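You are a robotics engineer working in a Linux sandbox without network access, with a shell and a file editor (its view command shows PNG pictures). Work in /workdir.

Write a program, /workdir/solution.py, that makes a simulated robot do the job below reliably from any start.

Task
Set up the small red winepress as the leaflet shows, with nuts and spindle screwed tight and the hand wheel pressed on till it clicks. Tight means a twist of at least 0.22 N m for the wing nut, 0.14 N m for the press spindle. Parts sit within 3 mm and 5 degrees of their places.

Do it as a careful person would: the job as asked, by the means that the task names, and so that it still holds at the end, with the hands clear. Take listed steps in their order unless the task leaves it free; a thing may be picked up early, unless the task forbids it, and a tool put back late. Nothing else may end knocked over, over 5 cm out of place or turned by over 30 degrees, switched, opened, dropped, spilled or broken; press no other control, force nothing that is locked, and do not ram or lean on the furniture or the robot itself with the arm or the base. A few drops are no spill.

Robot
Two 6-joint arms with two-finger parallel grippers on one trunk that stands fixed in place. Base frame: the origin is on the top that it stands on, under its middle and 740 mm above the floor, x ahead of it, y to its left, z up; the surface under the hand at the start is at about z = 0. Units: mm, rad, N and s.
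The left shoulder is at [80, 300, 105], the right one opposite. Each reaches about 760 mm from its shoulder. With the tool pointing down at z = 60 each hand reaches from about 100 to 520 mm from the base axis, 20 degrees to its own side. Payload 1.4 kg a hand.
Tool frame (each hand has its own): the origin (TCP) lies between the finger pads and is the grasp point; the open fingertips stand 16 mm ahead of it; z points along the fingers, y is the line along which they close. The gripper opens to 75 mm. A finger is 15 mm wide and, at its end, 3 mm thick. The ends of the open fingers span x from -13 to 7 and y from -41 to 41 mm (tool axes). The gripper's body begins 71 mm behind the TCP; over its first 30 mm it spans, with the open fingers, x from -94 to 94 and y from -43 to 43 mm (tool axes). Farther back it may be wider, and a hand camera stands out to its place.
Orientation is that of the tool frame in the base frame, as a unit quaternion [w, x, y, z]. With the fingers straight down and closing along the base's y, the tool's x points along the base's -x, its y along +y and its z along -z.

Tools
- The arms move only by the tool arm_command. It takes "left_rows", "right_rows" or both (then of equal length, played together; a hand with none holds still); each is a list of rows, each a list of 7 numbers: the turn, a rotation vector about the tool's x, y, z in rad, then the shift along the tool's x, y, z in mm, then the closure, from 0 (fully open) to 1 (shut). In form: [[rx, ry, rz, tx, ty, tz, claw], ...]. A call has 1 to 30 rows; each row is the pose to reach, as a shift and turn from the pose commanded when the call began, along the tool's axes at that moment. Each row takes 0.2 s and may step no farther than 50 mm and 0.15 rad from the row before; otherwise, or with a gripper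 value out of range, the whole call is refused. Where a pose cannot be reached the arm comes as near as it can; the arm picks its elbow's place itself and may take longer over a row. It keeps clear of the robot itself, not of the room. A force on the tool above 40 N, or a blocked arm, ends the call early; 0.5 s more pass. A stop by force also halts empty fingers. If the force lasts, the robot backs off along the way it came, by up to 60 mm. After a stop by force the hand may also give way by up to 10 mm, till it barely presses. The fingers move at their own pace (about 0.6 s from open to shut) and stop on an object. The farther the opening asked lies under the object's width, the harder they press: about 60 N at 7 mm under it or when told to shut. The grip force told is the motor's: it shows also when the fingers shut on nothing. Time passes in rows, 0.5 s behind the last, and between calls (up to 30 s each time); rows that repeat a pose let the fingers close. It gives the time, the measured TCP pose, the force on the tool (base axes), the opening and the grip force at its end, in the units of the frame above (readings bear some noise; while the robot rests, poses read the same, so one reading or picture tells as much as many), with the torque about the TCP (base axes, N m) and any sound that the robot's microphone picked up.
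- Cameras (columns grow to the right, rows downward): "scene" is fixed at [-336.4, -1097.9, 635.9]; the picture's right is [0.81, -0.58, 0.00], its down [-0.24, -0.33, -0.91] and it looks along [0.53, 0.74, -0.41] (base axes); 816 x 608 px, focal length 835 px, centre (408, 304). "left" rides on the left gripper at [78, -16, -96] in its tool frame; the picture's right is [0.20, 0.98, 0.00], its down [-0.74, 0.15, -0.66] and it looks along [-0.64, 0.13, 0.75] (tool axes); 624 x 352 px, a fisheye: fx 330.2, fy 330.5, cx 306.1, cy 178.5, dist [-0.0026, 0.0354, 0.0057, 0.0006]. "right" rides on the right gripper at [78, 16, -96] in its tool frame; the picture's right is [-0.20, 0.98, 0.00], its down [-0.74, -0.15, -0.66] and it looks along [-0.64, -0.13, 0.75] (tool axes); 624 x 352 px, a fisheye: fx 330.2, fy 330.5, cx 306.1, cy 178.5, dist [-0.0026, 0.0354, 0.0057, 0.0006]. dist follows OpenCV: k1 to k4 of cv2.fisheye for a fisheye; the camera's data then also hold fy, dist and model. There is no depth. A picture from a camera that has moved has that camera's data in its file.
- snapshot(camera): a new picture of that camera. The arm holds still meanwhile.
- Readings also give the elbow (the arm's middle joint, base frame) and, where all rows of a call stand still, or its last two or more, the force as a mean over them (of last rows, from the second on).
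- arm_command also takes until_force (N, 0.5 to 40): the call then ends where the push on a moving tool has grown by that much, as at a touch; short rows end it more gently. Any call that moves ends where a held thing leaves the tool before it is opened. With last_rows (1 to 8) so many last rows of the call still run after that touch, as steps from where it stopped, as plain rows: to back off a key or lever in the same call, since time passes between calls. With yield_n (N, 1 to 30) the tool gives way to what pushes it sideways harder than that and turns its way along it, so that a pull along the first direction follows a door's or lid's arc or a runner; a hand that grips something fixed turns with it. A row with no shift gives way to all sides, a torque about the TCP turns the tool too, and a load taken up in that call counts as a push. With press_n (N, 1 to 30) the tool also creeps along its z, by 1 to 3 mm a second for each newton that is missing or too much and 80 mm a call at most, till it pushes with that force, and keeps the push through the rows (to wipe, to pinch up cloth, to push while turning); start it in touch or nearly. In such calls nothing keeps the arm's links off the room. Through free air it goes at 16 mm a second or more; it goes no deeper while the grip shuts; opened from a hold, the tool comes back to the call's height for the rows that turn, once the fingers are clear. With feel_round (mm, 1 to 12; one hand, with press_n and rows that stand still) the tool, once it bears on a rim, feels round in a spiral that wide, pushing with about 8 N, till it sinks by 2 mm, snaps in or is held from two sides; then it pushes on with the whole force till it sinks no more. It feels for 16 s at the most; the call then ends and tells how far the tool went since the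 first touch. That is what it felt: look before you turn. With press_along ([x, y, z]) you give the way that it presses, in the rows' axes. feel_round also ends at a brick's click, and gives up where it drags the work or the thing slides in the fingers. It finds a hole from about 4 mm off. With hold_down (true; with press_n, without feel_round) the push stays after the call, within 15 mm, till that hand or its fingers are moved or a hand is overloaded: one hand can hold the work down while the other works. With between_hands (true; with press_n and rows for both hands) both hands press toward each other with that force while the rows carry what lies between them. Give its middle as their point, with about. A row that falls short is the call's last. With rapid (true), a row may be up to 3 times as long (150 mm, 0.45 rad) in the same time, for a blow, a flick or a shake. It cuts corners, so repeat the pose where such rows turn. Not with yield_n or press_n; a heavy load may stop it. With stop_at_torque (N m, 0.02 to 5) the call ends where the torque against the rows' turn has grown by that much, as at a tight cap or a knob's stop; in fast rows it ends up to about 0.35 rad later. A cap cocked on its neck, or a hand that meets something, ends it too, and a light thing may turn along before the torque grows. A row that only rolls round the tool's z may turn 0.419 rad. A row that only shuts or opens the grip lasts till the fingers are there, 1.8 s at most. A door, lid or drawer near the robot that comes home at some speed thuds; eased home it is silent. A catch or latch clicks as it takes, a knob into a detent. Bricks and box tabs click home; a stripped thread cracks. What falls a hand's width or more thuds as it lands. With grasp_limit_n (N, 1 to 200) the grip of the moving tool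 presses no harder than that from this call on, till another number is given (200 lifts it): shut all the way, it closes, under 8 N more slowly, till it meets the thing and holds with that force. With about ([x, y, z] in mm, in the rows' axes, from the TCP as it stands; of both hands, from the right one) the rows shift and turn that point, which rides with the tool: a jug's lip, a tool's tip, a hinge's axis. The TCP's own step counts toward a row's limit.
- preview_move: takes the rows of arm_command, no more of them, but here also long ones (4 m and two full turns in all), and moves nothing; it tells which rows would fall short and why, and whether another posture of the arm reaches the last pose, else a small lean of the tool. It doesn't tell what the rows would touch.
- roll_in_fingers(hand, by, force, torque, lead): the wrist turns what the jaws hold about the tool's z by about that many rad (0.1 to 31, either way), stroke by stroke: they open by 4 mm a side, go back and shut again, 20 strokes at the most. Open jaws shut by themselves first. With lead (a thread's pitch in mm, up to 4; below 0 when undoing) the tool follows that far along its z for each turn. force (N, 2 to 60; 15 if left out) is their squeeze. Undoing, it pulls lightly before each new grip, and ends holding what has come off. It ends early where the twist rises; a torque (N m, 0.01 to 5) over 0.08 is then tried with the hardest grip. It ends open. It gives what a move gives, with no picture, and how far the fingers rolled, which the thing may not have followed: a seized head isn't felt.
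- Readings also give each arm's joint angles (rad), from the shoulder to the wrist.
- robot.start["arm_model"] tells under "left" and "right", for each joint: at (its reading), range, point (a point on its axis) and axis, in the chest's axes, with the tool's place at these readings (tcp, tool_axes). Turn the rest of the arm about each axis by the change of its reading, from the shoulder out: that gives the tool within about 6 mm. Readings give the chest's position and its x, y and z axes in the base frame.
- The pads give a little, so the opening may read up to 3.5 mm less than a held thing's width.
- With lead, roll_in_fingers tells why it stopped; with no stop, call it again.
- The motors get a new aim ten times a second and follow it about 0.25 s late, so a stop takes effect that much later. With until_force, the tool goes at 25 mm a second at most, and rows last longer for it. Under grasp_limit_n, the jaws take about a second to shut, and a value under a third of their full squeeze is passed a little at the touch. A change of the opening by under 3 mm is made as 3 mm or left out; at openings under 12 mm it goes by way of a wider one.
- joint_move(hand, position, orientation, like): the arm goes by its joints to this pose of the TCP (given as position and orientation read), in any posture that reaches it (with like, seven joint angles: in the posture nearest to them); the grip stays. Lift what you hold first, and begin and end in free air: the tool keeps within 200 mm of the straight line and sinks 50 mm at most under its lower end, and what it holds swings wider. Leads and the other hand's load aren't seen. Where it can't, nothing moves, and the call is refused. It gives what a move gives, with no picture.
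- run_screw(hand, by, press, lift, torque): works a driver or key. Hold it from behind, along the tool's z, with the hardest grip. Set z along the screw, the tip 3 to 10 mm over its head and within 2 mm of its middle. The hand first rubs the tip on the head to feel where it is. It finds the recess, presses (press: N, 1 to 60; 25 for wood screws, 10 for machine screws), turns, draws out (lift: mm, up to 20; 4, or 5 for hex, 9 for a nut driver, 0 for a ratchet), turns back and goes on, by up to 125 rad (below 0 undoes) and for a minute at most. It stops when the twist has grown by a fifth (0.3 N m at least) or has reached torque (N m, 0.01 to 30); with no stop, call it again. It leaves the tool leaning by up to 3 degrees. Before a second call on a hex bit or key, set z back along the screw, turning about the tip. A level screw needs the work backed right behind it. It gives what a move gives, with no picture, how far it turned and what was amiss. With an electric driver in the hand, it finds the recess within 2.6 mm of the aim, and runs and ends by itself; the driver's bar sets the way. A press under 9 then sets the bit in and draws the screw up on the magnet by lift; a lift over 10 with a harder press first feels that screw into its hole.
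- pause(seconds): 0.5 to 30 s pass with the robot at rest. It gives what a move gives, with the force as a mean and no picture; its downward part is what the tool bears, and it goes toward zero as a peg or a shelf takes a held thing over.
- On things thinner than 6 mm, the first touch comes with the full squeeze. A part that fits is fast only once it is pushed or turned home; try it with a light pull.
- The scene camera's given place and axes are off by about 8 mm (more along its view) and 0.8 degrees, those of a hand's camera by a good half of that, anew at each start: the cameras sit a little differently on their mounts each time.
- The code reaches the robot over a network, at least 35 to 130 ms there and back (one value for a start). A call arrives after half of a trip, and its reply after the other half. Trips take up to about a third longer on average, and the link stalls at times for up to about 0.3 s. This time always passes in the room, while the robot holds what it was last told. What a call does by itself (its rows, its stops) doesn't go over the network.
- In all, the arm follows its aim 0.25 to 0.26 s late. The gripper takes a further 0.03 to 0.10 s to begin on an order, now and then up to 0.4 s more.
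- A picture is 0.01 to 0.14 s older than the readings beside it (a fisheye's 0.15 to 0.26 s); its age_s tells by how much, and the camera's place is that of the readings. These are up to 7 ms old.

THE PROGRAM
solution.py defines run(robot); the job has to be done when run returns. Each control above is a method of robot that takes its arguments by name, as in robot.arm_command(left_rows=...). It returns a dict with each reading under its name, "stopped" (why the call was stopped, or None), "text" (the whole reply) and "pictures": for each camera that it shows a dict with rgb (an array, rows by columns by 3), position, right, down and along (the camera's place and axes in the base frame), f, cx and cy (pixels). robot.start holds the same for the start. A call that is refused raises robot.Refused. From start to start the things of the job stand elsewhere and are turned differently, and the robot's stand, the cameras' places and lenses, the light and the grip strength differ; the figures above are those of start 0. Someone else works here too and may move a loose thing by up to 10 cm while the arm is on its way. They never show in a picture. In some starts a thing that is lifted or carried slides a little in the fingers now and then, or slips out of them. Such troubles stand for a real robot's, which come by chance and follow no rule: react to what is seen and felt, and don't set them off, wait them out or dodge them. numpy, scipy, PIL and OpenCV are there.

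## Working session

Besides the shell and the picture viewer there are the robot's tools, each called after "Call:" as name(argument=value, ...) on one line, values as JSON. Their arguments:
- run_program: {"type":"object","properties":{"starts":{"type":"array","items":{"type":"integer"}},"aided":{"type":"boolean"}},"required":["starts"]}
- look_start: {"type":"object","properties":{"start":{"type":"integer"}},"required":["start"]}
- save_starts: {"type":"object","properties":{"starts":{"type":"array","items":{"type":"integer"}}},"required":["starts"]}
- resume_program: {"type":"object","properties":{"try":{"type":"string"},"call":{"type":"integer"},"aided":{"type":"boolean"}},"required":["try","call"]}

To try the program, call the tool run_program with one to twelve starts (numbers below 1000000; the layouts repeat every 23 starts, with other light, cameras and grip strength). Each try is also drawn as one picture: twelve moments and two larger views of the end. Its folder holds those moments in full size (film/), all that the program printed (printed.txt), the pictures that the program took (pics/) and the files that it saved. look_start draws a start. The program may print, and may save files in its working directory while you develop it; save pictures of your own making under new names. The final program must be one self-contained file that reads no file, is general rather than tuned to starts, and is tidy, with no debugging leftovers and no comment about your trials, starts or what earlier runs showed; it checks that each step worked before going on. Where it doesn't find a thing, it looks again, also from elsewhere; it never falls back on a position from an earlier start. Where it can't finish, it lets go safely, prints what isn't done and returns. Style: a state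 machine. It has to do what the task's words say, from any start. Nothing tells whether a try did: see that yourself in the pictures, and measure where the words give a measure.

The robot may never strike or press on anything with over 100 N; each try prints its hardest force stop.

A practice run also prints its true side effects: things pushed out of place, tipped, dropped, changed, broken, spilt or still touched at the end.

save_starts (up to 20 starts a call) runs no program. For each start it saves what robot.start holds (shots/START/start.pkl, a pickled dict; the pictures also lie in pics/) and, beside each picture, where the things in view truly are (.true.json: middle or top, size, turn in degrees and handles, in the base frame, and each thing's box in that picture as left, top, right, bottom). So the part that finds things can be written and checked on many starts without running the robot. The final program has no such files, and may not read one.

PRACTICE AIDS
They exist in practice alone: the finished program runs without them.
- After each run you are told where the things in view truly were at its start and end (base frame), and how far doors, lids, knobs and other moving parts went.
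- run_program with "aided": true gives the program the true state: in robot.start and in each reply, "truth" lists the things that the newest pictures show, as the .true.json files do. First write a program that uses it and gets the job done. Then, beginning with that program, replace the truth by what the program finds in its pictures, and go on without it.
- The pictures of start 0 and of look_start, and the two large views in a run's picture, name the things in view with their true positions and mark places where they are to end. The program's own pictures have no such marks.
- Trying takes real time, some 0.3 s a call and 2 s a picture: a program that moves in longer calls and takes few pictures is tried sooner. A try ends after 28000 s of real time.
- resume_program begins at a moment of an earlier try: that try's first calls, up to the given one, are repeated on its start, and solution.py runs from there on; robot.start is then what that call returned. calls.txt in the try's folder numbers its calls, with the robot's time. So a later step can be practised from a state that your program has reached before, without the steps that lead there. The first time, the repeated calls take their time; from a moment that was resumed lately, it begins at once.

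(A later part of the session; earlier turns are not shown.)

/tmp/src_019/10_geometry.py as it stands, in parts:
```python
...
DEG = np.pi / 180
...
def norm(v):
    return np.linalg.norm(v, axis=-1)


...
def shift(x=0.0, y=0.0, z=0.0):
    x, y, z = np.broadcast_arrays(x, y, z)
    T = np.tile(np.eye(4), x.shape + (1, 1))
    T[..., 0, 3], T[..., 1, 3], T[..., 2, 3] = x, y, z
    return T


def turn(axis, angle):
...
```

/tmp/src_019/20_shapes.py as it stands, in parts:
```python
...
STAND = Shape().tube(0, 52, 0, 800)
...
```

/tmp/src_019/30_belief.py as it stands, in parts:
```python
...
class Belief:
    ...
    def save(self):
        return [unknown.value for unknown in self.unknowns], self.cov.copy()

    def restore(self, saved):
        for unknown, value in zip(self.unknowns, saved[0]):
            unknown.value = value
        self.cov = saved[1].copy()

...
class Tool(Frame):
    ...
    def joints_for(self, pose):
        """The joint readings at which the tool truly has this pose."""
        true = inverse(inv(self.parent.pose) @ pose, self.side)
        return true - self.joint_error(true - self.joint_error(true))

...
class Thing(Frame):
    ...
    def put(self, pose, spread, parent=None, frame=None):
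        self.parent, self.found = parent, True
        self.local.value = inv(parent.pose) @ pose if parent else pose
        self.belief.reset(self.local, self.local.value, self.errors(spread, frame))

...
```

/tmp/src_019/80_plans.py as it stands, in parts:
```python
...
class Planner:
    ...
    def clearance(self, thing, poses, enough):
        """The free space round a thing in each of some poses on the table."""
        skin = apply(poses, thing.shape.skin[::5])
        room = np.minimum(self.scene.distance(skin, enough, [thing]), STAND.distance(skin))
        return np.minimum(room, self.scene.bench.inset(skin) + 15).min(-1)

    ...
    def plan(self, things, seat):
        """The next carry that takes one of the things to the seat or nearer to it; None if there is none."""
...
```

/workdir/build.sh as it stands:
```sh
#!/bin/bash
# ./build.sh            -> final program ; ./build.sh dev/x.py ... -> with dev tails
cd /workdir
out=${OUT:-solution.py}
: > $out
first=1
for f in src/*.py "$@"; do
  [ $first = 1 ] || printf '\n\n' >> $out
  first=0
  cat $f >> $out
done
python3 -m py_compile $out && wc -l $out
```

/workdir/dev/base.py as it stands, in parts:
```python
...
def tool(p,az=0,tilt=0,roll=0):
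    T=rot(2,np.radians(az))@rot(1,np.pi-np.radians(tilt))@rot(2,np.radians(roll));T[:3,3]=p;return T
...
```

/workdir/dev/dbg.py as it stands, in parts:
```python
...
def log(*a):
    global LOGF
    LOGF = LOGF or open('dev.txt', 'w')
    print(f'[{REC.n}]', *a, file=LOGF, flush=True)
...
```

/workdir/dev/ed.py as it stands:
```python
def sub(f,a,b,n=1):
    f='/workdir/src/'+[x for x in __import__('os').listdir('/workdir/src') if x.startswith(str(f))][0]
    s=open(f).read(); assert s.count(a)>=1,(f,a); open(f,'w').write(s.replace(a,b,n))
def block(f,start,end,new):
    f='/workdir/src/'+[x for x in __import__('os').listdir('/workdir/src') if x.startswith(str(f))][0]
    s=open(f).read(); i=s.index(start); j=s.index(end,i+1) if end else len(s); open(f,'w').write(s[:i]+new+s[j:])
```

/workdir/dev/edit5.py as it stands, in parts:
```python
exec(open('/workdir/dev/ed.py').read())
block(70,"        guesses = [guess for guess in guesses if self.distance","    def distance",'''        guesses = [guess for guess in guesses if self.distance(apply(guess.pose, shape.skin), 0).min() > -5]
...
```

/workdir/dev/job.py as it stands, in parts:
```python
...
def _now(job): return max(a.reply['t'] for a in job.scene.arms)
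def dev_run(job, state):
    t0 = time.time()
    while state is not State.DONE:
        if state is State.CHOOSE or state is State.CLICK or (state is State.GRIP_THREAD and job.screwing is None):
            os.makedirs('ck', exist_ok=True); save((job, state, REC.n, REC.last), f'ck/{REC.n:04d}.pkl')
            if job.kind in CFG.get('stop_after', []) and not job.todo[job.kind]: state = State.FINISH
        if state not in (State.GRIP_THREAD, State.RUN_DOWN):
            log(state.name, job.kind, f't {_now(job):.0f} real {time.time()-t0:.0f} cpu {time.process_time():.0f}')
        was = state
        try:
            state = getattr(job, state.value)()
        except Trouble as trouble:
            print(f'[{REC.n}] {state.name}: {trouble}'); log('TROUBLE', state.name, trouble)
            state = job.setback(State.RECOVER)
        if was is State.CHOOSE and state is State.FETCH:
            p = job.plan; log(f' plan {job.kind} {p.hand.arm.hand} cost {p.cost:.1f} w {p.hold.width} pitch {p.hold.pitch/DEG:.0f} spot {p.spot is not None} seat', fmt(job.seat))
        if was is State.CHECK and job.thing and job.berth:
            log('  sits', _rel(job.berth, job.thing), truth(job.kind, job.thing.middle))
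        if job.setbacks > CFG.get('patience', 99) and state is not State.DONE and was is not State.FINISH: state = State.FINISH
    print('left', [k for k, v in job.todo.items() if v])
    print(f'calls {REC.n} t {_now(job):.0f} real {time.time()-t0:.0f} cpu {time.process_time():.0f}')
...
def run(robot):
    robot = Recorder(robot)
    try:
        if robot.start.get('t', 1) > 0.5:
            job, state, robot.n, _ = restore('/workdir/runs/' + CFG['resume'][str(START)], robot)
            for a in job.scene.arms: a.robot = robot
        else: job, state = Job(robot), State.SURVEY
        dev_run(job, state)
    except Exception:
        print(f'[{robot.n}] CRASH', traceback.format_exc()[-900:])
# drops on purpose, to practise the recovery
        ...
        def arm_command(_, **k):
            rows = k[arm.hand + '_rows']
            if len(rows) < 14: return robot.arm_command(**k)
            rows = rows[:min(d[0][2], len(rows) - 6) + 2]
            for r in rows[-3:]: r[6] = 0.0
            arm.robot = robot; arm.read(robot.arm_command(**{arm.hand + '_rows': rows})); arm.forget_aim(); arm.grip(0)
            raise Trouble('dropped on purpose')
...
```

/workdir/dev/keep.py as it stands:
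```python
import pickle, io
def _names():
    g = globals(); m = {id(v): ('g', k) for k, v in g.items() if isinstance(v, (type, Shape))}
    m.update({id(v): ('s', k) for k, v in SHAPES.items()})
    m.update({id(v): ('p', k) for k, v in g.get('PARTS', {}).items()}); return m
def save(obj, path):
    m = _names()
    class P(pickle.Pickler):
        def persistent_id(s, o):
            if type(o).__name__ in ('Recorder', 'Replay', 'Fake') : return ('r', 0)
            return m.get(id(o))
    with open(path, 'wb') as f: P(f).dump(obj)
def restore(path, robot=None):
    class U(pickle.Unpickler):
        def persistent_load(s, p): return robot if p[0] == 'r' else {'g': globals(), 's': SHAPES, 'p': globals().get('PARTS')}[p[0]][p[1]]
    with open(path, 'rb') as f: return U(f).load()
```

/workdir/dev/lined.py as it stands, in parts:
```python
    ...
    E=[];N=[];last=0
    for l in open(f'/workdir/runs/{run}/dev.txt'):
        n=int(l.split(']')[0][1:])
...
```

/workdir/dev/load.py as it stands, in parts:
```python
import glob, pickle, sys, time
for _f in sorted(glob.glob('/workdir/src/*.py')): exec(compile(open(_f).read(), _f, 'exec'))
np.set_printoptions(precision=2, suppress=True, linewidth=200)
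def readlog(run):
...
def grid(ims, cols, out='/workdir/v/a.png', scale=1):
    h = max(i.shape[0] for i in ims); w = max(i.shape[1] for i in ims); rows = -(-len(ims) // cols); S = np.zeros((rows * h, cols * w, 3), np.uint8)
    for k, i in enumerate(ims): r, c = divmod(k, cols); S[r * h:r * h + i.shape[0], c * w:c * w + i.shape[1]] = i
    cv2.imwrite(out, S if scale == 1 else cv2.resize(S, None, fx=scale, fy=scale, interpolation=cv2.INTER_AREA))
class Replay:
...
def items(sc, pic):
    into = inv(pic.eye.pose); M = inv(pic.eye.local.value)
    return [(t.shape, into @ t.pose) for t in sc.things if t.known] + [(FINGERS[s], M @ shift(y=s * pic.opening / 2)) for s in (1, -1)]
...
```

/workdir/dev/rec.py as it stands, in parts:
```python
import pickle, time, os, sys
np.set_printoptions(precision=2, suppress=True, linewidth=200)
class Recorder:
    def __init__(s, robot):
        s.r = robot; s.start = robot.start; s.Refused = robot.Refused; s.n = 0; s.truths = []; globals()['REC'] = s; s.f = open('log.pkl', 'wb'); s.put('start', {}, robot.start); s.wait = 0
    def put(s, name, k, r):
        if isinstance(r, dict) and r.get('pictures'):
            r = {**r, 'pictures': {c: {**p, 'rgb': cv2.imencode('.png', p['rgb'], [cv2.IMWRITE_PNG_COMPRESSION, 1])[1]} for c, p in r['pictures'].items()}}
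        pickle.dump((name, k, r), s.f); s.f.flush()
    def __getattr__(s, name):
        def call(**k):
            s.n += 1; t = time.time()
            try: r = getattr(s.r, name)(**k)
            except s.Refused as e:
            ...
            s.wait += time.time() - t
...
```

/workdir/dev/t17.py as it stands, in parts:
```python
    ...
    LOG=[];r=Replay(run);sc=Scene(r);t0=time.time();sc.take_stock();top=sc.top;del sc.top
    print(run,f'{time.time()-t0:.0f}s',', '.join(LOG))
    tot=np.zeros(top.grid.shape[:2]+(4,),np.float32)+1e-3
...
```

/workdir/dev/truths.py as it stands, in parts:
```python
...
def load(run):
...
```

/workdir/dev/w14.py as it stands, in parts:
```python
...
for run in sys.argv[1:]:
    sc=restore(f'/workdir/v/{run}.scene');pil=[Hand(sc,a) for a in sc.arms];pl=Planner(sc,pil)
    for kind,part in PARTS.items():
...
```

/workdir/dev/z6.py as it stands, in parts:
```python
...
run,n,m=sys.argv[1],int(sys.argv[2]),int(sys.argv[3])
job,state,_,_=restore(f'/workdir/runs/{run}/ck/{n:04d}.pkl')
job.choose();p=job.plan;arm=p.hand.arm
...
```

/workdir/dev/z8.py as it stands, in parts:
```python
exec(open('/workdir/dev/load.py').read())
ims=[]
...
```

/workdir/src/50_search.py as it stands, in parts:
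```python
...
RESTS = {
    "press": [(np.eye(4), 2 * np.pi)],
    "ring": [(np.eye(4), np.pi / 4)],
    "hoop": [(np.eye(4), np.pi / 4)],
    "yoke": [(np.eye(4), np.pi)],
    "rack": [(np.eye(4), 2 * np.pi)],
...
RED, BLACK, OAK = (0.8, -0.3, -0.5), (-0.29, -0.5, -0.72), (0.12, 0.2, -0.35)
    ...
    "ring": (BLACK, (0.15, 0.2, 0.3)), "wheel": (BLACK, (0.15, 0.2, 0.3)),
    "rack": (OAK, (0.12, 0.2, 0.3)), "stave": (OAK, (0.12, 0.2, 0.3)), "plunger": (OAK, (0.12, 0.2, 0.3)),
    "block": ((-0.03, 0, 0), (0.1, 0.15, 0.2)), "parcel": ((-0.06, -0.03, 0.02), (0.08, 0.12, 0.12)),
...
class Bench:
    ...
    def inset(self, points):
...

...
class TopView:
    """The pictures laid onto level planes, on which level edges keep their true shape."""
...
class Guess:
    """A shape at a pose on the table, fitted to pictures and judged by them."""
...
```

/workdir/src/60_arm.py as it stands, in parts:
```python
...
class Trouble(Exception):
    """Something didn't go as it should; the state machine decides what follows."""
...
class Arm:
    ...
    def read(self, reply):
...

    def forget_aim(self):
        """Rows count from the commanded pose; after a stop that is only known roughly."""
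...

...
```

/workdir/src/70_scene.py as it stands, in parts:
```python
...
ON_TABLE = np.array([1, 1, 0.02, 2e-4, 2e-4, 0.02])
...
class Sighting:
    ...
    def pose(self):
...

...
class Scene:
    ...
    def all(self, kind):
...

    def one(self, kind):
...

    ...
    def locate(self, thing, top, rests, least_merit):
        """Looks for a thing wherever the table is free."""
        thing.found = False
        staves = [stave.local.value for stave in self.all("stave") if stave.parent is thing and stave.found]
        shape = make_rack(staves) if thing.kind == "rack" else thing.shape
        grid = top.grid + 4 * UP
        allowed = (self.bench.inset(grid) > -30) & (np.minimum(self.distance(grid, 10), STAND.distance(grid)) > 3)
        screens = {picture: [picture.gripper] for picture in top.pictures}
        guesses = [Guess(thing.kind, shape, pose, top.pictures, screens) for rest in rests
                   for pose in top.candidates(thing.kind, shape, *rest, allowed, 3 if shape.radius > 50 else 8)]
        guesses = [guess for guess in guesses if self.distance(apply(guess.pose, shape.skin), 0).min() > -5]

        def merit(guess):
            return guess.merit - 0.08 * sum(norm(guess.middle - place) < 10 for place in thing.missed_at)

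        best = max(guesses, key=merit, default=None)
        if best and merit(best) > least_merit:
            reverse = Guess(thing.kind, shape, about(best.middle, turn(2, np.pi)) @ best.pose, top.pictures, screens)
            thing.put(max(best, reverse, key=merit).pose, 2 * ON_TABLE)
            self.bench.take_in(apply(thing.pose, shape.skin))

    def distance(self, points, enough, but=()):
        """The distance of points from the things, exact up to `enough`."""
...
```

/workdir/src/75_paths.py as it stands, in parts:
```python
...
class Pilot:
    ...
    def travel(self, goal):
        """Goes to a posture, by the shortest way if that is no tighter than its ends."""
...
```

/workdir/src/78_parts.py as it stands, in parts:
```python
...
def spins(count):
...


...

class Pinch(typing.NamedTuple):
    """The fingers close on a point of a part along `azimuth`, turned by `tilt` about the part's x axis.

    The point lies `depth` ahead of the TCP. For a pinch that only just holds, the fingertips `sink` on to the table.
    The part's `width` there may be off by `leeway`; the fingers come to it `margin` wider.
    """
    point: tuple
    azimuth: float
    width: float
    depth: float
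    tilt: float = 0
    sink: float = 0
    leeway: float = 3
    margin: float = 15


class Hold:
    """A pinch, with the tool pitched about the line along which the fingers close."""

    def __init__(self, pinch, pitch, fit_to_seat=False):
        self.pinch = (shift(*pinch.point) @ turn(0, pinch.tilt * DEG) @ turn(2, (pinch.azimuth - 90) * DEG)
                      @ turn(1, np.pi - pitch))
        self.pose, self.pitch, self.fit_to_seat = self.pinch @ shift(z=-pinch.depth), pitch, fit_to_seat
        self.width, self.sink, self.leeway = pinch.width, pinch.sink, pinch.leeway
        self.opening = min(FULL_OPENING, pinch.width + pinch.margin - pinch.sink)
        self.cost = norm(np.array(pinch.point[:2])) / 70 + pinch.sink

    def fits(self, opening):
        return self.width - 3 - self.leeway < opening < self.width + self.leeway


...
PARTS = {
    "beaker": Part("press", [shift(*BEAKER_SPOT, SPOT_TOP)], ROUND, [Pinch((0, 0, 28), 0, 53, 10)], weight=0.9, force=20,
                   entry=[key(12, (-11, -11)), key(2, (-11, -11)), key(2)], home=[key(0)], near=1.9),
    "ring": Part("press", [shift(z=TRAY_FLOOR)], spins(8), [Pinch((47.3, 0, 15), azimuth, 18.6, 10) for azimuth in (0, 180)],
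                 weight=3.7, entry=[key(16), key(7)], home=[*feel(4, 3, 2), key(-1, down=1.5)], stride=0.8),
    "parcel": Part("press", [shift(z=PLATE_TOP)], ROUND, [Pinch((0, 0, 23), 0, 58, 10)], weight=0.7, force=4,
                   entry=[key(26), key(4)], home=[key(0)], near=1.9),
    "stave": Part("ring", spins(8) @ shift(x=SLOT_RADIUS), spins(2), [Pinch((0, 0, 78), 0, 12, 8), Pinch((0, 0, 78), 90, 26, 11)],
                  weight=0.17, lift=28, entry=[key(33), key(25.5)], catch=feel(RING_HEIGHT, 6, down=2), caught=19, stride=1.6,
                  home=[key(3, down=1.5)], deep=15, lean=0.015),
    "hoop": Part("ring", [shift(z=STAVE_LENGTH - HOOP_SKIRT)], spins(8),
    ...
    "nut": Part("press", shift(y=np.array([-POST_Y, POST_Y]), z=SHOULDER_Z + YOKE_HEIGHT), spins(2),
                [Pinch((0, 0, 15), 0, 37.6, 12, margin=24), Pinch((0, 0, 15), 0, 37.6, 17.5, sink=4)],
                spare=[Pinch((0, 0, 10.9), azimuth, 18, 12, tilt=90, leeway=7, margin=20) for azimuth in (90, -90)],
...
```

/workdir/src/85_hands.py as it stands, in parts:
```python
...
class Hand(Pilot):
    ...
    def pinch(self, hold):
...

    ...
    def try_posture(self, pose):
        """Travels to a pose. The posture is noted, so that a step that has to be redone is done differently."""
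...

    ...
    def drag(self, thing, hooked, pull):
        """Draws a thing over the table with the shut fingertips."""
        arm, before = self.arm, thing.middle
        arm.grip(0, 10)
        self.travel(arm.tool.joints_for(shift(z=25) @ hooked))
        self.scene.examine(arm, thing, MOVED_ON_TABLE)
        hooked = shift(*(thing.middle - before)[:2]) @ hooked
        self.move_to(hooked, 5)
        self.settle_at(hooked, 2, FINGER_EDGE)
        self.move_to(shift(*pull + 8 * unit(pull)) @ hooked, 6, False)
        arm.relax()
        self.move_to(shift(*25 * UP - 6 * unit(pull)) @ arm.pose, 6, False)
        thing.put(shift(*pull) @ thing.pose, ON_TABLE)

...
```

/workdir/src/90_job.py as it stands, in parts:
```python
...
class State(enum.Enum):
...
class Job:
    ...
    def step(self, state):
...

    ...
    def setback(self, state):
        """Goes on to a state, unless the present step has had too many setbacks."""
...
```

```bash
cd /workdir && sed -i 's/^SETTLED.*//' src/60_arm.py && cat > dev/t20.py <<'EOF'
# every kind x rest at random free poses: can it be planned to its seat?
exec(open('/workdir/dev/load.py').read())
run=sys.argv[1];N=int(sys.argv[2]);kinds=sys.argv[3:] or list(PARTS)
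sc=restore(f'/workdir/v/{run}.scene');sc.searching=False;pil=[Hand(sc,a) for a in sc.arms];pl=Planner(sc,pil);rng=np.random.default_rng(1)
for kind,part in PARTS.items():
    things=sc.all(kind);b=sc.one(part.base);seats=list(part.seats)
    if kind in kinds:
        k=len(things)//2
        for t,s in list(zip(things,seats))[:k]: t.put(b.pose@s,ON_TABLE,b);t.seated=True
        t,seat=things[k],seats[k]
        for ri,(rest,_) in enumerate(RESTS[kind]):
            out=[];t0=time.time()
            for n in range(N):
                while True:
                    x,y,yaw=rng.uniform((150,-450,-3.14),(520,500,3.14));pose=shift(x,y)@turn(2,yaw)@rest
                    if pl.clearance(t,pose[None],30)[0]>5: break
                t.put(pose,ON_TABLE);o=''
                for it in range(6):
                    p=pl.plan([t],seat)
                    if p is None:
                        d=pl.drag(t);o+='D' if d else f'NODRAG({x:.0f},{y:.0f})'
                        if not d: break
                        t.put(shift(*d[2])@t.pose,ON_TABLE);continue
                    o+=f'{p.hand.arm.hand[0]}{p.hold.pitch/DEG:.0f}w{p.hold.width:.0f}c{p.hold.cost:.0f}'+('' if p.spot is None else '>')
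                    if p.spot is None: o+=f' {p.cost:.1f}';break
                    t.put(p.spot,ON_TABLE)
                else: o+=f' STUCK({x:.0f},{y:.0f})'
                out.append(o)
            print(run,kind,ri,f'{time.time()-t0:.0f}s',' | '.join(out),flush=True)
    for t,s in zip(things,seats): t.put(b.pose@s,ON_TABLE,b);t.seated=True
EOF
cat > /tmp/e5.py <<'EOF'
exec(open('/workdir/dev/ed.py').read())
block(78,"class Pinch(typing.NamedTuple):","class Hold:",'''class Pinch(typing.NamedTuple):
    """The fingers close on a point of a part along `azimuth`, turned by `tilt` about the part's x axis.

    The point lies `depth` ahead of the TCP. For a pinch that only just holds, the fingertips `sink` on to the table.
    The part's `width` there may be off by `leeway`; the fingers come to it `margin` wider. A pinch that is second
    best has a `cost`.
    """
    point: tuple
    azimuth: float
    width: float
    depth: float
    tilt: float = 0
    sink: float = 0
    leeway: float = 3
    margin: float = 15
    cost: float = 0


''')
sub(78,"self.cost = norm(np.array(pinch.point[:2])) / 70 + pinch.sink","self.cost = norm(np.array(pinch.point[:2])) / 70 + pinch.cost")
sub(78,"17.5, sink=4)","17.5, sink=4, cost=4)")
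sub(78,'''spins(2), [Pinch((0, 0, 78), 0, 12, 8), Pinch((0, 0, 78), 90, 26, 11)],
''','''spins(2),
                  [Pinch((0, 0, 78), 0, 12, 8), Pinch((0, 0, 78), 90, 26, 11), Pinch((0, 0, 78), 90, 26, 14.5, cost=2)],
''')
EOF
python3 /tmp/e5.py; export OMP_NUM_THREADS=1 OPENBLAS_NUM_THREADS=1; (timeout 560 python3 dev/t20.py 018_start0 8 stave > /tmp/a.txt 2>&1 & timeout 560 python3 dev/t20.py 018_start13 8 stave > /tmp/b.txt 2>&1; wait); cat /tmp/a.txt /tmp/b.txt
```

```text
018_start0 stave 0 4s r30w12c0 1.7 | l30w12c0 2.1 | r45w12c0 2.2 | r30w12c0 1.7 | l30w12c0 2.1 | r25w12c0 1.9 | r30w12c0 1.7 | r40w12c0 2.0
018_start0 stave 1 19s r70w26c2 5.3 | r105w26c2>l70w26c2 5.2 | l65w26c2 5.3 | r-70w26c2>r30w12c0 1.8 | l70w26c2 5.4 | l-50w26c2 6.6 | Dr110w26c2>l65w26c2 5.1 | r-120w26c2>r65w26c2 5.1
018_start0 stave 2 35s l130w12c0>r55w12c0 2.4 | l75w12c0>r30w12c0 1.9 | l110w12c0>r55w12c0 2.4 | r115w12c0>r55w12c0 2.5 | l75w12c0>r30w12c0 1.8 | Dr-100w12c0>r55w12c0 2.3 | l110w12c0>r55w12c0 2.6 | l55w12c0 5.7
018_start13 stave 0 3s l30w12c0 3.1 | r50w12c0 2.3 | l15w12c0 2.2 | l20w12c0 2.7 | r50w12c0 2.2 | l15w12c0 2.2 | l10w12c0 2.5 | l15w12c0 2.3
018_start13 stave 1 26s l105w26c2>l65w26c2 5.2 | r110w26c2>l60w26c2 5.1 | Dl60w26c2 5.2 | l90w26c0>l60w26c2 5.1 | r-65w26c2>r50w12c0 2.2 | Dl-90w26c0>l60w26c2 5.1 | l70w26c2 5.5 | r-75w26c2>r50w12c0 2.3
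018_start13 stave 2 24s l-60w12c0>r50w12c0 2.2 | r105w12c0>r55w12c0 2.4 | r-60w12c0>l15w12c0 2.2 | l-60w12c0>r50w12c0 2.2 | l-55w12c0>r50w12c0 2.2 | l-55w12c0>l15w12c0 2.3 | l-75w12c0>l15w12c0 2.2 | r-70w12c0>l15w12c0 2.2
```

```bash
cd /workdir && grep -n "locate\|SEARCH\|dropped on" runs/019_start{2,4,8,11,12,6}/dev.txt | cut -c1-220 | head -60; ls runs/019_start2/ck runs/019_start4/ck | tr '\n' ' '
```

```text
runs/019_start2/dev.txt:85:[156] TROUBLE INSERT dropped on purpose
runs/019_start2/dev.txt:88:[158] SEARCH stave t 386 real 535 cpu 64
runs/019_start2/dev.txt:89:[165]  locate stave False [402.7  498.68 301.36] z axis [-0.48 -0.26  0.84] ([265.0, 544.0, 51.0], -93.0, 0)
runs/019_start2/dev.txt:90:[221]  locate stave True [ 70.55 442.79   6.  ] z axis [ 0. -1.  0.] ([207.0, 547.0, 51.0], -93.0, 0)
runs/019_start4/dev.txt:199:[293] TROUBLE INSERT dropped on purpose
runs/019_start4/dev.txt:202:[295] SEARCH stave t 731 real 1019 cpu 106
runs/019_start4/dev.txt:203:[302]  locate stave True [366.96  97.13   6.  ] z axis [ 0.99 -0.12  0.  ] ([366.0, 107.0, 6.0], 83.0, 90)
runs/019_start4/dev.txt:208:[307] SEARCH stave t 760 real 1042 cpu 108
runs/019_start4/dev.txt:209:[316]  locate rack True [292.21 233.72  12.85] z axis [0. 0. 1.] None
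runs/019_start4/dev.txt:232:[348] SEARCH stave t 875 real 1166 cpu 119
runs/019_start4/dev.txt:233:[356]  locate stave True [401.87  98.19   6.  ] z axis [ 0.99 -0.14  0.  ] ([399.0, 109.0, 6.0], -116.0, 90)
runs/019_start4/dev.txt:237:[366] SEARCH stave t 928 real 1211 cpu 125
runs/019_start4/dev.txt:238:[374]  locate stave True [346.16 107.22   6.  ] z axis [ 0.99 -0.12  0.  ] ([345.0, 118.0, 6.0], -179.0, 90)
runs/019_start4/dev.txt:242:[383] SEARCH stave t 982 real 1257 cpu 132
runs/019_start4/dev.txt:243:[391]  locate stave True [407.64 111.03   6.  ] z axis [ 0.99 -0.15  0.  ] ([405.0, 121.0, 6.0], 92.0, 90)
runs/019_start4/dev.txt:247:[398] SEARCH stave t 1022 real 1296 cpu 139
runs/019_start4/dev.txt:248:[406]  locate stave True [410.68 134.25   6.  ] z axis [ 1.   -0.06  0.  ] ([408.0, 145.0, 6.0], 98.0, 90)
runs/019_start8/dev.txt:24:[70] SEARCH ring t 174 real 274 cpu 39
runs/019_start8/dev.txt:25:[77]  locate ring True [543.21 201.52  11.  ] z axis [0. 0. 1.] ([542.0, 201.0, 11.0], -83.0, 0)
runs/019_start8/dev.txt:70:[132] TROUBLE INSERT dropped on purpose
runs/019_start8/dev.txt:73:[134] SEARCH stave t 312 real 446 cpu 57
runs/019_start8/dev.txt:74:[142]  locate stave True [374.39  86.83   6.  ] z axis [-1.    0.04  0.  ] ([374.0, 88.0, 6.0], -93.0, 90)
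runs/019_start8/dev.txt:195:[312] SEARCH stave t 789 real 1050 cpu 111
runs/019_start8/dev.txt:196:[319]  locate rack True [340.85 228.05  12.85] z axis [0. 0. 1.] None
runs/019_start8/dev.txt:250:[394] SEARCH stave t 1001 real 1322 cpu 141
runs/019_start8/dev.txt:251:[402]  locate stave True [388.99  93.14   6.  ] z axis [ 1.   -0.05  0.  ] ([389.0, 94.0, 6.0], -140.0, 90)
runs/019_start8/dev.txt:255:[409] SEARCH stave t 1039 real 1355 cpu 145
runs/019_start8/dev.txt:256:[417]  locate stave True [360.61  93.44   6.  ] z axis [ 1.   -0.09  0.  ] ([361.0, 95.0, 6.0], -4.0, 90)
runs/019_start8/dev.txt:260:[424] SEARCH stave t 1078 real 1388 cpu 151
runs/019_start8/dev.txt:261:[432]  locate stave True [392.42  95.19   6.  ] z axis [ 0.99 -0.11  0.  ] ([393.0, 97.0, 6.0], -179.0, 90)
runs/019_start8/dev.txt:265:[440] SEARCH stave t 1118 real 1421 cpu 155
runs/019_start8/dev.txt:266:[448]  locate stave True [397.87 106.79   6.  ] z axis [ 0.99 -0.15  0.  ] ([398.0, 107.0, 6.0], 41.0, 90)
runs/019_start11/dev.txt:100:[91] SEARCH parcel t 219 real 334 cpu 40
runs/019_start11/dev.txt:141:[148] SEARCH parcel t 324 real 426 cpu 43
runs/019_start11/dev.txt:181:[204] SEARCH parcel t 425 real 514 cpu 46
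runs/019_start12/dev.txt:24:[70] SEARCH ring t 173 real 276 cpu 38
runs/019_start12/dev.txt:25:[77]  locate ring True [554.83 212.26  11.  ] z axis [0. 0. 1.] ([565.0, 196.0, 11.0], -84.0, 0)
runs/019_start12/dev.txt:112:[190] SEARCH stave t 477 real 668 cpu 73
runs/019_start12/dev.txt:113:[198]  locate rack False [312.47 226.99  12.82] z axis [-0. -0.  1.] None
runs/019_start12/dev.txt:114:[254]  locate rack True [295.77 186.12  12.85] z axis [0. 0. 1.] None
runs/019_start12/dev.txt:184:[341] SEARCH stave t 829 real 1068 cpu 107
runs/019_start12/dev.txt:185:[347] TROUBLE SEARCH the left arm is held back
runs/019_start12/dev.txt:188:[347] SEARCH stave t 846 real 1084 cpu 107
runs/019_start12/dev.txt:189:[354]  locate rack True [255.   109.17  12.85] z axis [0. 0. 1.] None
runs/019_start12/dev.txt:194:[357] SEARCH stave t 866 real 1106 cpu 110
runs/019_start12/dev.txt:195:[364]  locate stave False [271.1  140.94  50.95] z axis [-0.  0.  1.] ([230.0, 110.0, 51.0], -64.0, 0)
runs/019_start12/dev.txt:200:[368] SEARCH stave t 894 real 1132 cpu 114
runs/019_start12/dev.txt:201:[376]  locate stave False [271.22 141.32  50.95] z axis [-0.  0.  1.] ([230.0, 110.0, 51.0], -64.0, 0)
runs/019_start12/dev.txt:202:[432]  locate stave True [296.51 220.16   6.  ] z axis [ 0.44 -0.9   0.  ] ([308.0, 209.0, 6.0], -92.0, 90)
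runs/019_start12/dev.txt:226:[457] SEARCH stave t 1076 real 1312 cpu 127
runs/019_start12/dev.txt:227:[465]  locate stave False [200.1  152.31  50.9 ] z axis [ 0. -0.  1.] ([214.0, 146.0, 51.0], -64.0, 6)
runs/019_start12/dev.txt:232:[469] SEARCH stave t 1109 real 1339 cpu 130
runs/019_start12/dev.txt:233:[477]  locate stave False [200.1  152.31  50.9 ] z axis [ 0. -0.  1.] ([214.0, 146.0, 51.0], -64.0, 6)
runs/019_start12/dev.txt:234:[533]  locate stave False [200.1  152.31  50.9 ] z axis [ 0. -0.  1.] ([214.0, 146.0, 51.0], -64.0, 6)
runs/019_start12/dev.txt:240:[538] SEARCH stave t 1242 real 1448 cpu 137
runs/019_start12/dev.txt:241:[545]  locate stave False [200.15 152.29  50.9 ] z axis [ 0. -0.  1.] ([213.0, 148.0, 51.0], -64.0, 4)
runs/019_start12/dev.txt:242:[602]  locate stave False [200.15 152.29  50.9 ] z axis [ 0. -0.  1.] ([213.0, 148.0, 51.0], -64.0, 4)
runs/019_start12/dev.txt:265:[634] SEARCH stave t 1458 real 1680 cpu 160
runs/019_start12/dev.txt:266:[641]  locate stave True [401.55 181.32   6.  ] z axis [-0.26  0.97  0.  ] ([413.0, 172.0, 6.0], 171.0, 90)
runs/019_start12/dev.txt:270:[649] SEARCH stave t 1502 real 1720 cpu 167
runs/019_start2/ck: 0046.pkl 0070.pkl 0092.pkl 0119.pkl 0144.pkl 0221.pkl 0248.pkl 0276.pkl 0304.pkl 0331.pkl 0367.pkl 0395.pkl 0402.pkl 0406.pkl 0410.pkl 0414.pkl  runs/019_start4/ck: 0046.pkl 0068.pkl 0088.pkl 0110.pkl 0131.pkl 0169.pkl 0188.pkl 0213.pkl 0236.pkl 0261.pkl 0281.pkl 0302.pkl 0316.pkl 0338.pkl 0356.pkl 0374.pkl 0391.pkl 0406.pkl 
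```

```bash
cd /workdir && cat > dev/z9.py <<'EOF'
# replay a run from a checkpoint with its own source; dump the inputs of every locate
import sys,os
src=sys.argv[1]
exec(open('/workdir/dev/load.py').read().replace('/workdir/src/',src+'/'))
run,n,stop=sys.argv[2],int(sys.argv[3]),int(sys.argv[4])
R=Replay(run,stop)
for _ in range(n): next(R.it);R.n+=1
job,state,_,_=restore(f'/workdir/runs/{run}/ck/{n:04d}.pkl',R)
for a in job.scene.arms: a.robot=R
L=[x[:2] for x in readlog(run)]
_loc=Scene.locate
def loc(s,thing,top,rests,least):
    os.makedirs('/workdir/v/loc',exist_ok=True)
    save((s,thing,top.pictures,top.grid[0,0,:2],top.grid[-1,-1,:2]),f'/workdir/v/loc/{run}_{R.n}.pkl')
    _loc(s,thing,top,rests,least);print(R.n,thing.kind,thing.found,thing.middle,flush=True)
Scene.locate=loc
dev=open(f'/workdir/runs/{run}/dev.txt').read().split('\n')
drops=[int(l[1:l.index(']')]) for l in dev if 'dropped on purpose' in l]
_send=Arm.send
def send(s,aims,**k):
    if R.n+2 in drops and s.held:
        s.read(R.arm_command());s.forget_aim();s.claw=1;_send(s,[s.aim]*2);raise Trouble('dropped')
    _send(s,aims,**k)
Arm.send=send
try:
    while state is not State.DONE:
        try: state=getattr(job,state.value)()
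        except Trouble as t: print(R.n,t);state=job.setback(State.RECOVER)
except Replay.End as e: print('end',e)
EOF
export OMP_NUM_THREADS=1 OPENBLAS_NUM_THREADS=1; (timeout 500 python3 dev/z9.py /tmp/src_019 019_start2 144 222; timeout 300 python3 dev/z9.py /tmp/src_019 019_start8 $(ls runs/019_start8/ck | sed 's/.pkl//' | awk '$1+0<132' | tail -1) 143) > /tmp/a.txt 2>&1 & (timeout 500 python3 dev/z9.py /tmp/src_019 019_start4 281 407) > /tmp/b.txt 2>&1; wait; cat /tmp/a.txt /tmp/b.txt; du -sh v/loc; df -h /workdir | tail -1
```

```text
156 dropped
165 stave False [402.7  498.68 301.36]
221 stave True [ 70.55 442.79   6.  ]
end call 223: arm_command vs arm_command
132 dropped
142 stave True [374.39  86.83   6.  ]
end call 144: arm_command vs arm_command
293 dropped
302 stave True [366.96  97.13   6.  ]
316 rack True [292.21 233.72  12.85]
356 stave True [401.87  98.19   6.  ]
374 stave True [346.16 107.22   6.  ]
391 stave True [407.64 111.03   6.  ]
406 stave True [410.68 134.25   6.  ]
end call 408: arm_command vs arm_command
287M	v/loc
/dev/vda        252G  8.3G   73G  11% /
```

```bash
cd /workdir && cat > dev/z10.py <<'EOF'
exec(open('/workdir/dev/load.py').read())
for f in sys.argv[1:]:
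    sc,thing,pics,lo,hi=restore(f'/workdir/v/loc/{f}.pkl');sc.searching=True
    top=TopView(pics,np.array([lo,hi+1]));G=[];_g=Guess.__init__
    def g(s,*a,**k): _g(s,*a,**k);G.append(s)
    Guess.__init__=g;t0=time.time()
    sc.locate(thing,top,RESTS[thing.kind],0.15);Guess.__init__=_g
    print(f,thing.kind,thing.found,thing.middle,thing.pose[:3,2],f'{time.time()-t0:.0f}s')
    for s in sorted(G,key=lambda s:-s.merit)[:4]: print('   ',s.middle,s.pose[:3,2],f'merit {s.merit:.2f} sup {s.support:.2f}',s.tint)
EOF
export OMP_NUM_THREADS=1 OPENBLAS_NUM_THREADS=1; timeout 550 python3 dev/z10.py 019_start2_165 019_start2_221 019_start8_142 019_start4_302 019_start4_356 019_start4_374 019_start4_391 019_start4_406
```

```text
019_start2_165 stave True [345.5  386.04  13.  ] [-0.96 -0.27  0.  ] 0s
    [345.5  386.04  13.  ] [-0.96 -0.27  0.  ] merit 0.20 sup 0.26 [0.06 0.04 0.1 ]
    [356.61 644.74  13.  ] [-0.  1.  0.] merit 0.20 sup 0.23 [ 0.04  0.09 -0.05]
    [356.35 631.57  13.  ] [-0.01  1.    0.  ] merit 0.20 sup 0.23 [ 0.05  0.1  -0.07]
    [344.3  385.74  13.  ] [0.96 0.27 0.  ] merit 0.18 sup 0.24 [0.04 0.03 0.1 ]
019_start2_221 stave True [ 70.55 442.79   6.  ] [ 0. -1.  0.] 2s
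    [ 70.55 442.79   6.  ] [ 0. -1.  0.] merit 0.34 sup 0.41 [0.   0.   0.01]
    [ 70.49 442.49   6.  ] [-0.  1.  0.] merit 0.32 sup 0.39 [-0.01 -0.    0.01]
    [396.3  416.72   6.  ] [-0.62  0.79  0.  ] merit 0.26 sup 0.30 [0.13 0.22 0.05]
    [204.68 721.73   6.  ] [-0.17  0.99  0.  ] merit 0.23 sup 0.27 [ 0.01  0.07 -0.15]
019_start8_142 stave True [374.39  86.83   6.  ] [-1.    0.04  0.  ] 1s
    [374.39  86.83   6.  ] [-1.    0.04  0.  ] merit 0.46 sup 0.50 [0.13 0.31 0.07]
    [372.89  86.97   6.  ] [ 1.   -0.04  0.  ] merit 0.44 sup 0.49 [0.13 0.31 0.07]
    [383.19  86.5    6.  ] [-1.    0.04  0.  ] merit 0.34 sup 0.39 [0.12 0.29 0.12]
    [403.17  85.8    6.  ] [ 1.   -0.04  0.  ] merit 0.27 sup 0.31 [0.12 0.28 0.08]
019_start4_302 stave True [366.96  97.13   6.  ] [ 0.99 -0.12  0.  ] 0s
    [366.96  97.13   6.  ] [ 0.99 -0.12  0.  ] merit 0.40 sup 0.45 [0.09 0.2  0.1 ]
    [368.55  96.93   6.  ] [-0.99  0.12  0.  ] merit 0.40 sup 0.44 [0.09 0.2  0.07]
    [389.99  94.33   6.  ] [-0.99  0.12  0.  ] merit 0.34 sup 0.37 [0.1  0.15 0.02]
    [349.35  99.34   6.  ] [-0.99  0.12  0.  ] merit 0.26 sup 0.32 [0.09 0.14 0.15]
019_start4_356 stave True [401.87  98.19   6.  ] [ 0.99 -0.14  0.  ] 0s
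    [401.87  98.19   6.  ] [ 0.99 -0.14  0.  ] merit 0.39 sup 0.42 [ 0.1   0.27 -0.05]
    [403.14  97.97   6.  ] [-0.99  0.14  0.  ] merit 0.37 sup 0.39 [ 0.1   0.26 -0.07]
    [412.39  96.6    6.  ] [ 0.99 -0.14  0.  ] merit 0.27 sup 0.29 [ 0.1   0.25 -0.05]
    [390.65  99.67   6.  ] [ 0.99 -0.15  0.  ] merit 0.24 sup 0.28 [0.1  0.27 0.02]
019_start4_374 stave True [346.16 107.22   6.  ] [ 0.99 -0.12  0.  ] 1s
    [346.16 107.22   6.  ] [ 0.99 -0.12  0.  ] merit 0.53 sup 0.57 [0.11 0.27 0.04]
    [346.52 107.12   6.  ] [-0.99  0.13  0.  ] merit 0.51 sup 0.55 [0.11 0.26 0.06]
    [356.35 105.97   6.  ] [-0.99  0.12  0.  ] merit 0.40 sup 0.46 [0.1  0.27 0.17]
    [330.63 109.16   6.  ] [ 0.99 -0.12  0.  ] merit 0.39 sup 0.43 [0.1  0.25 0.09]
019_start4_391 stave True [407.64 111.03   6.  ] [ 0.99 -0.15  0.  ] 0s
    [407.64 111.03   6.  ] [ 0.99 -0.15  0.  ] merit 0.54 sup 0.57 [ 0.11  0.28 -0.03]
    [409.03 110.77   6.  ] [-0.99  0.15  0.  ] merit 0.53 sup 0.55 [ 0.12  0.27 -0.05]
    [418.41 109.43   6.  ] [-0.99  0.15  0.  ] merit 0.40 sup 0.43 [0.11 0.27 0.01]
    [395.55 112.9    6.  ] [ 0.99 -0.15  0.  ] merit 0.36 sup 0.39 [ 0.1   0.27 -0.  ]
019_start4_406 stave True [410.68 134.25   6.  ] [ 1.   -0.06  0.  ] 0s
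    [410.68 134.25   6.  ] [ 1.   -0.06  0.  ] merit 0.58 sup 0.60 [ 0.11  0.21 -0.05]
    [412.02 134.16   6.  ] [-1.    0.06  0.  ] merit 0.53 sup 0.55 [ 0.1   0.21 -0.08]
    [395.03 135.1    6.  ] [-1.    0.06  0.  ] merit 0.37 sup 0.39 [ 0.11  0.2  -0.02]
    [425.97 133.37   6.  ] [-1.    0.06  0.  ] merit 0.36 sup 0.38 [ 0.09  0.21 -0.07]
```

```bash
cd /workdir && grep -n -i "left the tool\|leaves\|slipped\|no longer" runs/01[0-9]*/printed.txt | cut -c1-250 | head -20; grep -l -i "slip" runs/0*/dev.txt | tr '\n' ' '
```

```text
runs/015_start21/printed.txt:5:STOPPED 970 arm_command stopped in row 6 (left hand): the held thing left the tool; the commanded pose is now the measured one
runs/015_start21/printed.txt:6:[970] INSERT: the left arm stopped short: stopped in row 6 (left hand): the held thing left the tool; the commanded pose is now the measured one
runs/018_start0/printed.txt:3:STOPPED 933 arm_command stopped in row 5 (right hand): the held thing left the tool; the commanded pose is now the measured one
runs/018_start0/printed.txt:4:[933] INSERT: the right arm stopped short: stopped in row 5 (right hand): the held thing left the tool; the commanded pose is now the measured one
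runs/018_start7/printed.txt:6:STOPPED 975 arm_command stopped in row 15 (right hand): the held thing left the tool; the commanded pose is now the measured one
runs/018_start7/printed.txt:7:[975] INSERT: the right arm stopped short: stopped in row 15 (right hand): the held thing left the tool; the commanded pose is now the measured one
runs/018_start9/printed.txt:1:STOPPED 477 arm_command stopped in row 9 (left hand): the held thing left the tool; the commanded pose is now the measured one
runs/018_start9/printed.txt:2:[477] INSERT: the left arm stopped short: stopped in row 9 (left hand): the held thing left the tool; the commanded pose is now the measured one
runs/019_start10/printed.txt:4:STOPPED 365 arm_command stopped in row 15 (left hand): the held thing left the tool; the commanded pose is now the measured one
runs/019_start10/printed.txt:5:[365] INSERT: the left arm stopped short: stopped in row 15 (left hand): the held thing left the tool; the commanded pose is now the measured one
```

```bash
cd /workdir && grep -h "STOPPED" runs/0*/printed.txt | grep -v torque | cut -d' ' -f3- | cut -c1-140 | sort | uniq -c | sort -rn | head; grep -h "TROUBLE" runs/01[5-9]*/dev.txt | cut -d' ' -f3- | cut -c1-110 | sort | uniq -c | sort -rn | head -20
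```

```text
     17 arm_command stopped in row 5 (right hand): the force on the tool passed its limit at 41 N (the readings are from after the stop); the comman
      8 arm_command stopped in row 5 (right hand): the force on the tool passed its limit at 40 N (the readings are from after the stop); the comman
      4 arm_command stopped in row 5 (left hand): the force on the tool passed its limit at 41 N (the readings are from after the stop); the command
      3 arm_command stopped in row 2 (left hand): the force on the tool passed its limit at 41 N (the readings are from after the stop); the command
      2 arm_command stopped in row 5 (left hand): the force on the tool passed its limit at 42 N (the readings are from after the stop); the command
      2 arm_command stopped in row 3 (right hand): the force on the tool passed its limit at 42 N (the readings are from after the stop); the comman
      2 arm_command stopped in row 3 (left hand): the force on the tool passed its limit at 42 N (the readings are from after the stop); the command
      1 arm_command stopped in row 9 (left hand): the held thing left the tool; the commanded pose is now the measured one
      1 arm_command stopped in row 6 (left hand): the held thing left the tool; the commanded pose is now the measured one
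      1 arm_command stopped in row 5 (right hand): the held thing left the tool; the commanded pose is now the measured one
     17 CLICK the right arm stopped short: stopped in row 5 (right hand): the force on the tool passed its limit at 41
      8 CLICK the right arm stopped short: stopped in row 5 (right hand): the force on the tool passed its limit at 40
      7 FINISH the left arm is held back
      5 RECOVER the left arm is held back
      5 FETCH the right arm stopped short: out of reach
      5 FETCH the left arm is held back
      4 INSERT the stave doesn't go into its seat
      4 DRAG the left arm stopped short: out of reach
      4 CLICK the wheel didn't click
      4 CLICK the left arm stopped short: stopped in row 5 (left hand): the force on the tool passed its limit at 41 N
      3 SET_DOWN there is no place to lay the stave down
      3 RECOVER the right arm is held back
      3 INSERT the left arm is held back
      3 INSERT dropped on purpose
      3 FETCH the right arm is held back
      3 CLICK the left arm stopped short: stopped in row 2 (left hand): the force on the tool passed its limit at 41 N
      2 SEARCH the left arm is held back
      2 INSERT the right arm is held back
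      2 CLICK the right arm stopped short: stopped in row 3 (right hand): the force on the tool passed its limit at 42
      2 CLICK the left arm stopped short: stopped in row 5 (left hand): the force on the tool passed its limit at 42 N
```

```bash
cd /workdir && cat > /tmp/e6.py <<'EOF'
exec(open('/workdir/dev/ed.py').read())
sub(50,'''"stave": (OAK, (0.12, 0.2, 0.3)), "plunger": (OAK, (0.12, 0.2, 0.3)),''','''"plunger": (OAK, (0.12, 0.2, 0.3)), "stave": ((0.11, 0.23, -0.05), (0.06, 0.1, 0.25)),''')
sub(70,"allowed = (self.bench.inset(grid) > -30) & (","allowed = self.bench.inset(grid) > (-70 if thing.missed_at else -30)\n        allowed &= (")
sub(70,"allowed &= (np.minimum(self.distance(grid, 10), STAND.distance(grid)) > 3)","allowed &= np.minimum(self.distance(grid, 10), STAND.distance(grid)) > 3")
sub(85,"self.travel(arm.tool.joints_for(shift(z=25) @ hooked))","self.try_posture(shift(z=25) @ hooked)")
EOF
python3 /tmp/e6.py; python3 - <<'EOF'
s=open('/workdir/dev/job.py').read()
a=s.index("        try:\n            state = getattr(job, state.value)()"); b=s.index("        if was is State.CHOOSE and")
s=s[:a]+"        state = job.step(state)\n"+s[b:]
s=s.replace("def dev_run(job, state):","""import builtins
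def print(*a, **k):
    if 'file' in k: return builtins.print(*a, **k)
    builtins.print(f'[{REC.n}]', *[str(x)[:900] for x in a]); log('PRINT', *a)
def dev_run(job, state):""")
s=s.replace("print(f'[{robot.n}] CRASH'","print('CRASH'")
open('/workdir/dev/job.py','w').write(s)
EOF
grep -n "TROUBLE" dev/*.py | head; export OMP_NUM_THREADS=1 OPENBLAS_NUM_THREADS=1; timeout 550 python3 dev/z10.py 019_start2_165 019_start2_221 019_start8_142 019_start4_302 019_start4_356
```

```text
dev/e20.py:32:        except Trouble as t: log('TROUBLE', t); print(t)
dev/sum.py:11:        elif 'TROUBLE' in l: cur+=f' !![{n}]'+l[8:60]+' '
dev/x8.py:9:        m=re.match(r'\[(\d+)\]\s+(took (\w+)|let go|TROUBLE.*left the tool|FETCH (\w+))',l)
019_start2_165 stave True [356.31 629.63  13.  ] [ 0.01 -1.    0.  ] 0s
    [407.53 396.99   6.  ] [-0.61  0.79  0.  ] merit 0.22 sup 0.34 [0.14 0.29 0.53]
    [356.31 629.63  13.  ] [ 0.01 -1.    0.  ] merit 0.18 sup 0.23 [ 0.05  0.1  -0.08]
    [356.35 631.57  13.  ] [-0.01  1.    0.  ] merit 0.17 sup 0.23 [ 0.05  0.1  -0.07]
    [356.65 646.12  13.  ] [ 0.01 -1.    0.  ] merit 0.17 sup 0.23 [ 0.04  0.1  -0.06]
019_start2_221 stave True [227.71 293.64  13.  ] [-0.  1.  0.] 3s
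    [396.3  416.72   6.  ] [-0.62  0.79  0.  ] merit 0.30 sup 0.30 [0.13 0.22 0.05]
    [227.71 293.64  13.  ] [-0.  1.  0.] merit 0.27 sup 0.30 [ 0.07  0.13 -0.01]
    [227.86 295.14  13.  ] [ 0.01 -1.    0.  ] merit 0.26 sup 0.29 [ 0.08  0.12 -0.02]
    [406.04 404.27   6.  ] [-0.62  0.78  0.  ] merit 0.23 sup 0.24 [0.11 0.21 0.07]
019_start8_142 stave True [374.39  86.83   6.  ] [-1.    0.04  0.  ] 1s
    [374.39  86.83   6.  ] [-1.    0.04  0.  ] merit 0.48 sup 0.50 [0.13 0.31 0.07]
    [372.89  86.97   6.  ] [ 1.   -0.04  0.  ] merit 0.47 sup 0.49 [0.13 0.31 0.07]
    [383.19  86.5    6.  ] [-1.    0.04  0.  ] merit 0.37 sup 0.39 [0.12 0.29 0.12]
    [403.08  85.8    6.  ] [ 1.   -0.04  0.  ] merit 0.30 sup 0.31 [0.12 0.28 0.08]
019_start4_302 stave True [366.91  97.13   6.  ] [ 0.99 -0.12  0.  ] 1s
    [366.91  97.13   6.  ] [ 0.99 -0.12  0.  ] merit 0.44 sup 0.45 [0.09 0.2  0.1 ]
    [368.54  96.93   6.  ] [-0.99  0.12  0.  ] merit 0.43 sup 0.44 [0.09 0.2  0.07]
    [389.99  94.33   6.  ] [-0.99  0.12  0.  ] merit 0.36 sup 0.37 [0.1  0.15 0.02]
    [346.14  99.68   6.  ] [ 0.99 -0.12  0.  ] merit 0.29 sup 0.31 [0.08 0.15 0.08]
019_start4_356 stave True [401.87  98.19   6.  ] [ 0.99 -0.14  0.  ] 1s
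    [401.87  98.19   6.  ] [ 0.99 -0.14  0.  ] merit 0.41 sup 0.42 [ 0.1   0.27 -0.05]
    [403.14  97.97   6.  ] [-0.99  0.14  0.  ] merit 0.38 sup 0.39 [ 0.1   0.26 -0.07]
    [410.91  96.78   6.  ] [-0.99  0.14  0.  ] merit 0.32 sup 0.32 [ 0.09  0.26 -0.07]
    [387.72 100.05   6.  ] [ 0.99 -0.14  0.  ] merit 0.27 sup 0.27 [0.09 0.25 0.01]
```

```bash
cd /workdir && export OMP_NUM_THREADS=1 OPENBLAS_NUM_THREADS=1; sed -i "s/pil=\[Hand/sc.searching=False;pil=[Hand/" dev/t18.py; (timeout 570 python3 dev/t18.py 018_start0 015_start2 > /tmp/a.txt 2>&1 & timeout 570 python3 dev/t18.py 015_start6 019_start11 > /tmp/b.txt 2>&1; wait); cat /tmp/a.txt /tmp/b.txt
```

```text
018_start0 32s [ 346.01 -110.72] be r15 1.2, ri l20 2.2, pa r10 2.3, st l30 1.5, st r40 2.1, st r45 3.1, st r50 2.4, st l40 2.1, st r60 3.1, st l30 1.9, st l30 2.1, ho l30 3.5, pl r25 1.3, yo r30 2.7, nu r-45 3.0, WIN r p30 120, nu r-115 2.5>>, nu l100 7.4 (6s), WIN r p50 130, sp r75 2.4, WIN r p55 130, wh r30 2.0, THUMB r p55 az80 F50.0 [ 0.    0.12  0.12  0.27  0.28 -0.  ]
015_start2 33s [353.98 238.81] be l10 1.0, ri l15 2.2, pa r45 3.7, st l25w 1.2, st l20w 1.2, st l30 1.9, st l20 1.7, st l30 1.8, st l25 1.8, st l20 1.7, st l25 1.8, ho l45 4.2, pl l30 1.3, yo l40 6.3, nu r60 2.2, WIN l p35 120, nu r-90 4.8>>, nu r100 7.9 (6s), WIN l p40 120, sp r-85 3.2>>, sp r65 1.8, WIN l p50 120, wh l30 2.0, THUMB l p60 az30 F50.0 [-0.    0.1   0.13  0.29  0.3   0.  ]
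015_start6 36s [ 351.8  -162.12] be r20 1.2, ri l25 2.4, pa l40 3.6, st r25w 1.2, st r40 2.4, st l5 0.8>>, st r30 1.5, st r50 2.9, st l45 2.4, st l50w 4.7, st l35 2.8, st r50w 4.0, ho r30 3.6, pl r25 1.2, yo l45 3.1, nu r75 2.5, WIN r p30 120, nu r-25 1.2>>, nu l90 8.1 (6s), WIN r p45 130, sp r80 2.5, WIN r p40 120, wh r30 2.0, THUMB r p60 az70 F50.0 [ 0.    0.1   0.13  0.29  0.3  -0.  ]
019_start11 35s [ 343.25 -167.14] be r-15 1.1, ri l25 2.4, parc NONE(end 34) NODRAG, st r30w 1.3, st r45 2.4, st l20 0.6>>, st r30 1.5, st r55 2.7, st l45 2.2, st r60 3.0, st l35 2.4, st l40 2.8, ho l35 3.7, pl r30 1.4, yo r-25 2.5, nu r-50 3.2, WIN r p35 130, nu r-55 2.8, WIN r p35 130, sp r75 2.3, WIN r p35 120, wh r30 1.9, THUMB r p55 az70 F50.0 [ 0.    0.1   0.12  0.27  0.28 -0.  ]
```

```bash
cd /workdir && export OMP_NUM_THREADS=1 OPENBLAS_NUM_THREADS=1; sed -i "s/elif 'TROUBLE' in l: cur+=f' !!\[{n}\]'+l\[8:60\]+' '/elif 'TROUBLE' in l or 'PRINT' in l: cur+=f' !![{n}]'+l[6:70]+' '/" dev/sum.py; cat dev/sum.py; timeout 500 python3 dev/t17.py 019_start11 2>&1 | tail -18; echo '{"patience": 9, "resume": {}, "drops": {}}' > dev/cfg.json; ./build.sh dev/rec.py dev/keep.py dev/dbg.py dev/job.py; rm -rf /tmp/src_020; cp -r src /tmp/src_020
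```

```text
import sys,re
for run in sys.argv[1:]:
    print('==',run); cur=''
    for l in open(f'/workdir/runs/{run}/dev.txt'):
        n=l.split(']')[0][1:]; l=l.split('] ',1)[1].rstrip()
        if l.startswith(' plan'):
            if cur: print(cur)
            w=l.split(); cur=f'[{n}] {w[1]} {w[2][0]} c{w[4]} w{w[6]} p{w[8]}'+(' SPOT' if w[10]=='True' else '')+(f' a{w[-1][:-3]}' if w[1]=='stave' else '')+' '
        elif 'try_seat' in l: cur+='+' if 'True' in l else '-'
        elif 'sits' in l: cur+=' sits '+l.split('sits ')[1].split(')')[0]+')'
        elif 'TROUBLE' in l or 'PRINT' in l: cur+=f' !![{n}]'+l[6:70]+' '
        elif l.startswith(('SEARCH','DRAG','SET_DOWN','TIGHTEN','CLICK')): cur+=' '+l.split()[0]
    print(cur)
019_start11 27s pres 0.45/0.03, ring 0.47/-0.02, hoop 0.74/-1.00, yoke 0.63/-1.00, rack 0.60/0.40, bloc 0.55/0.21, plun 0.71/0.08, whee 0.58/0.23, beak 0.67/0.38, parc 0.37/0.18, spin 0.39/0.24, nut 0.39/0.29, nut 0.29/0.11
2805 solution.py
```

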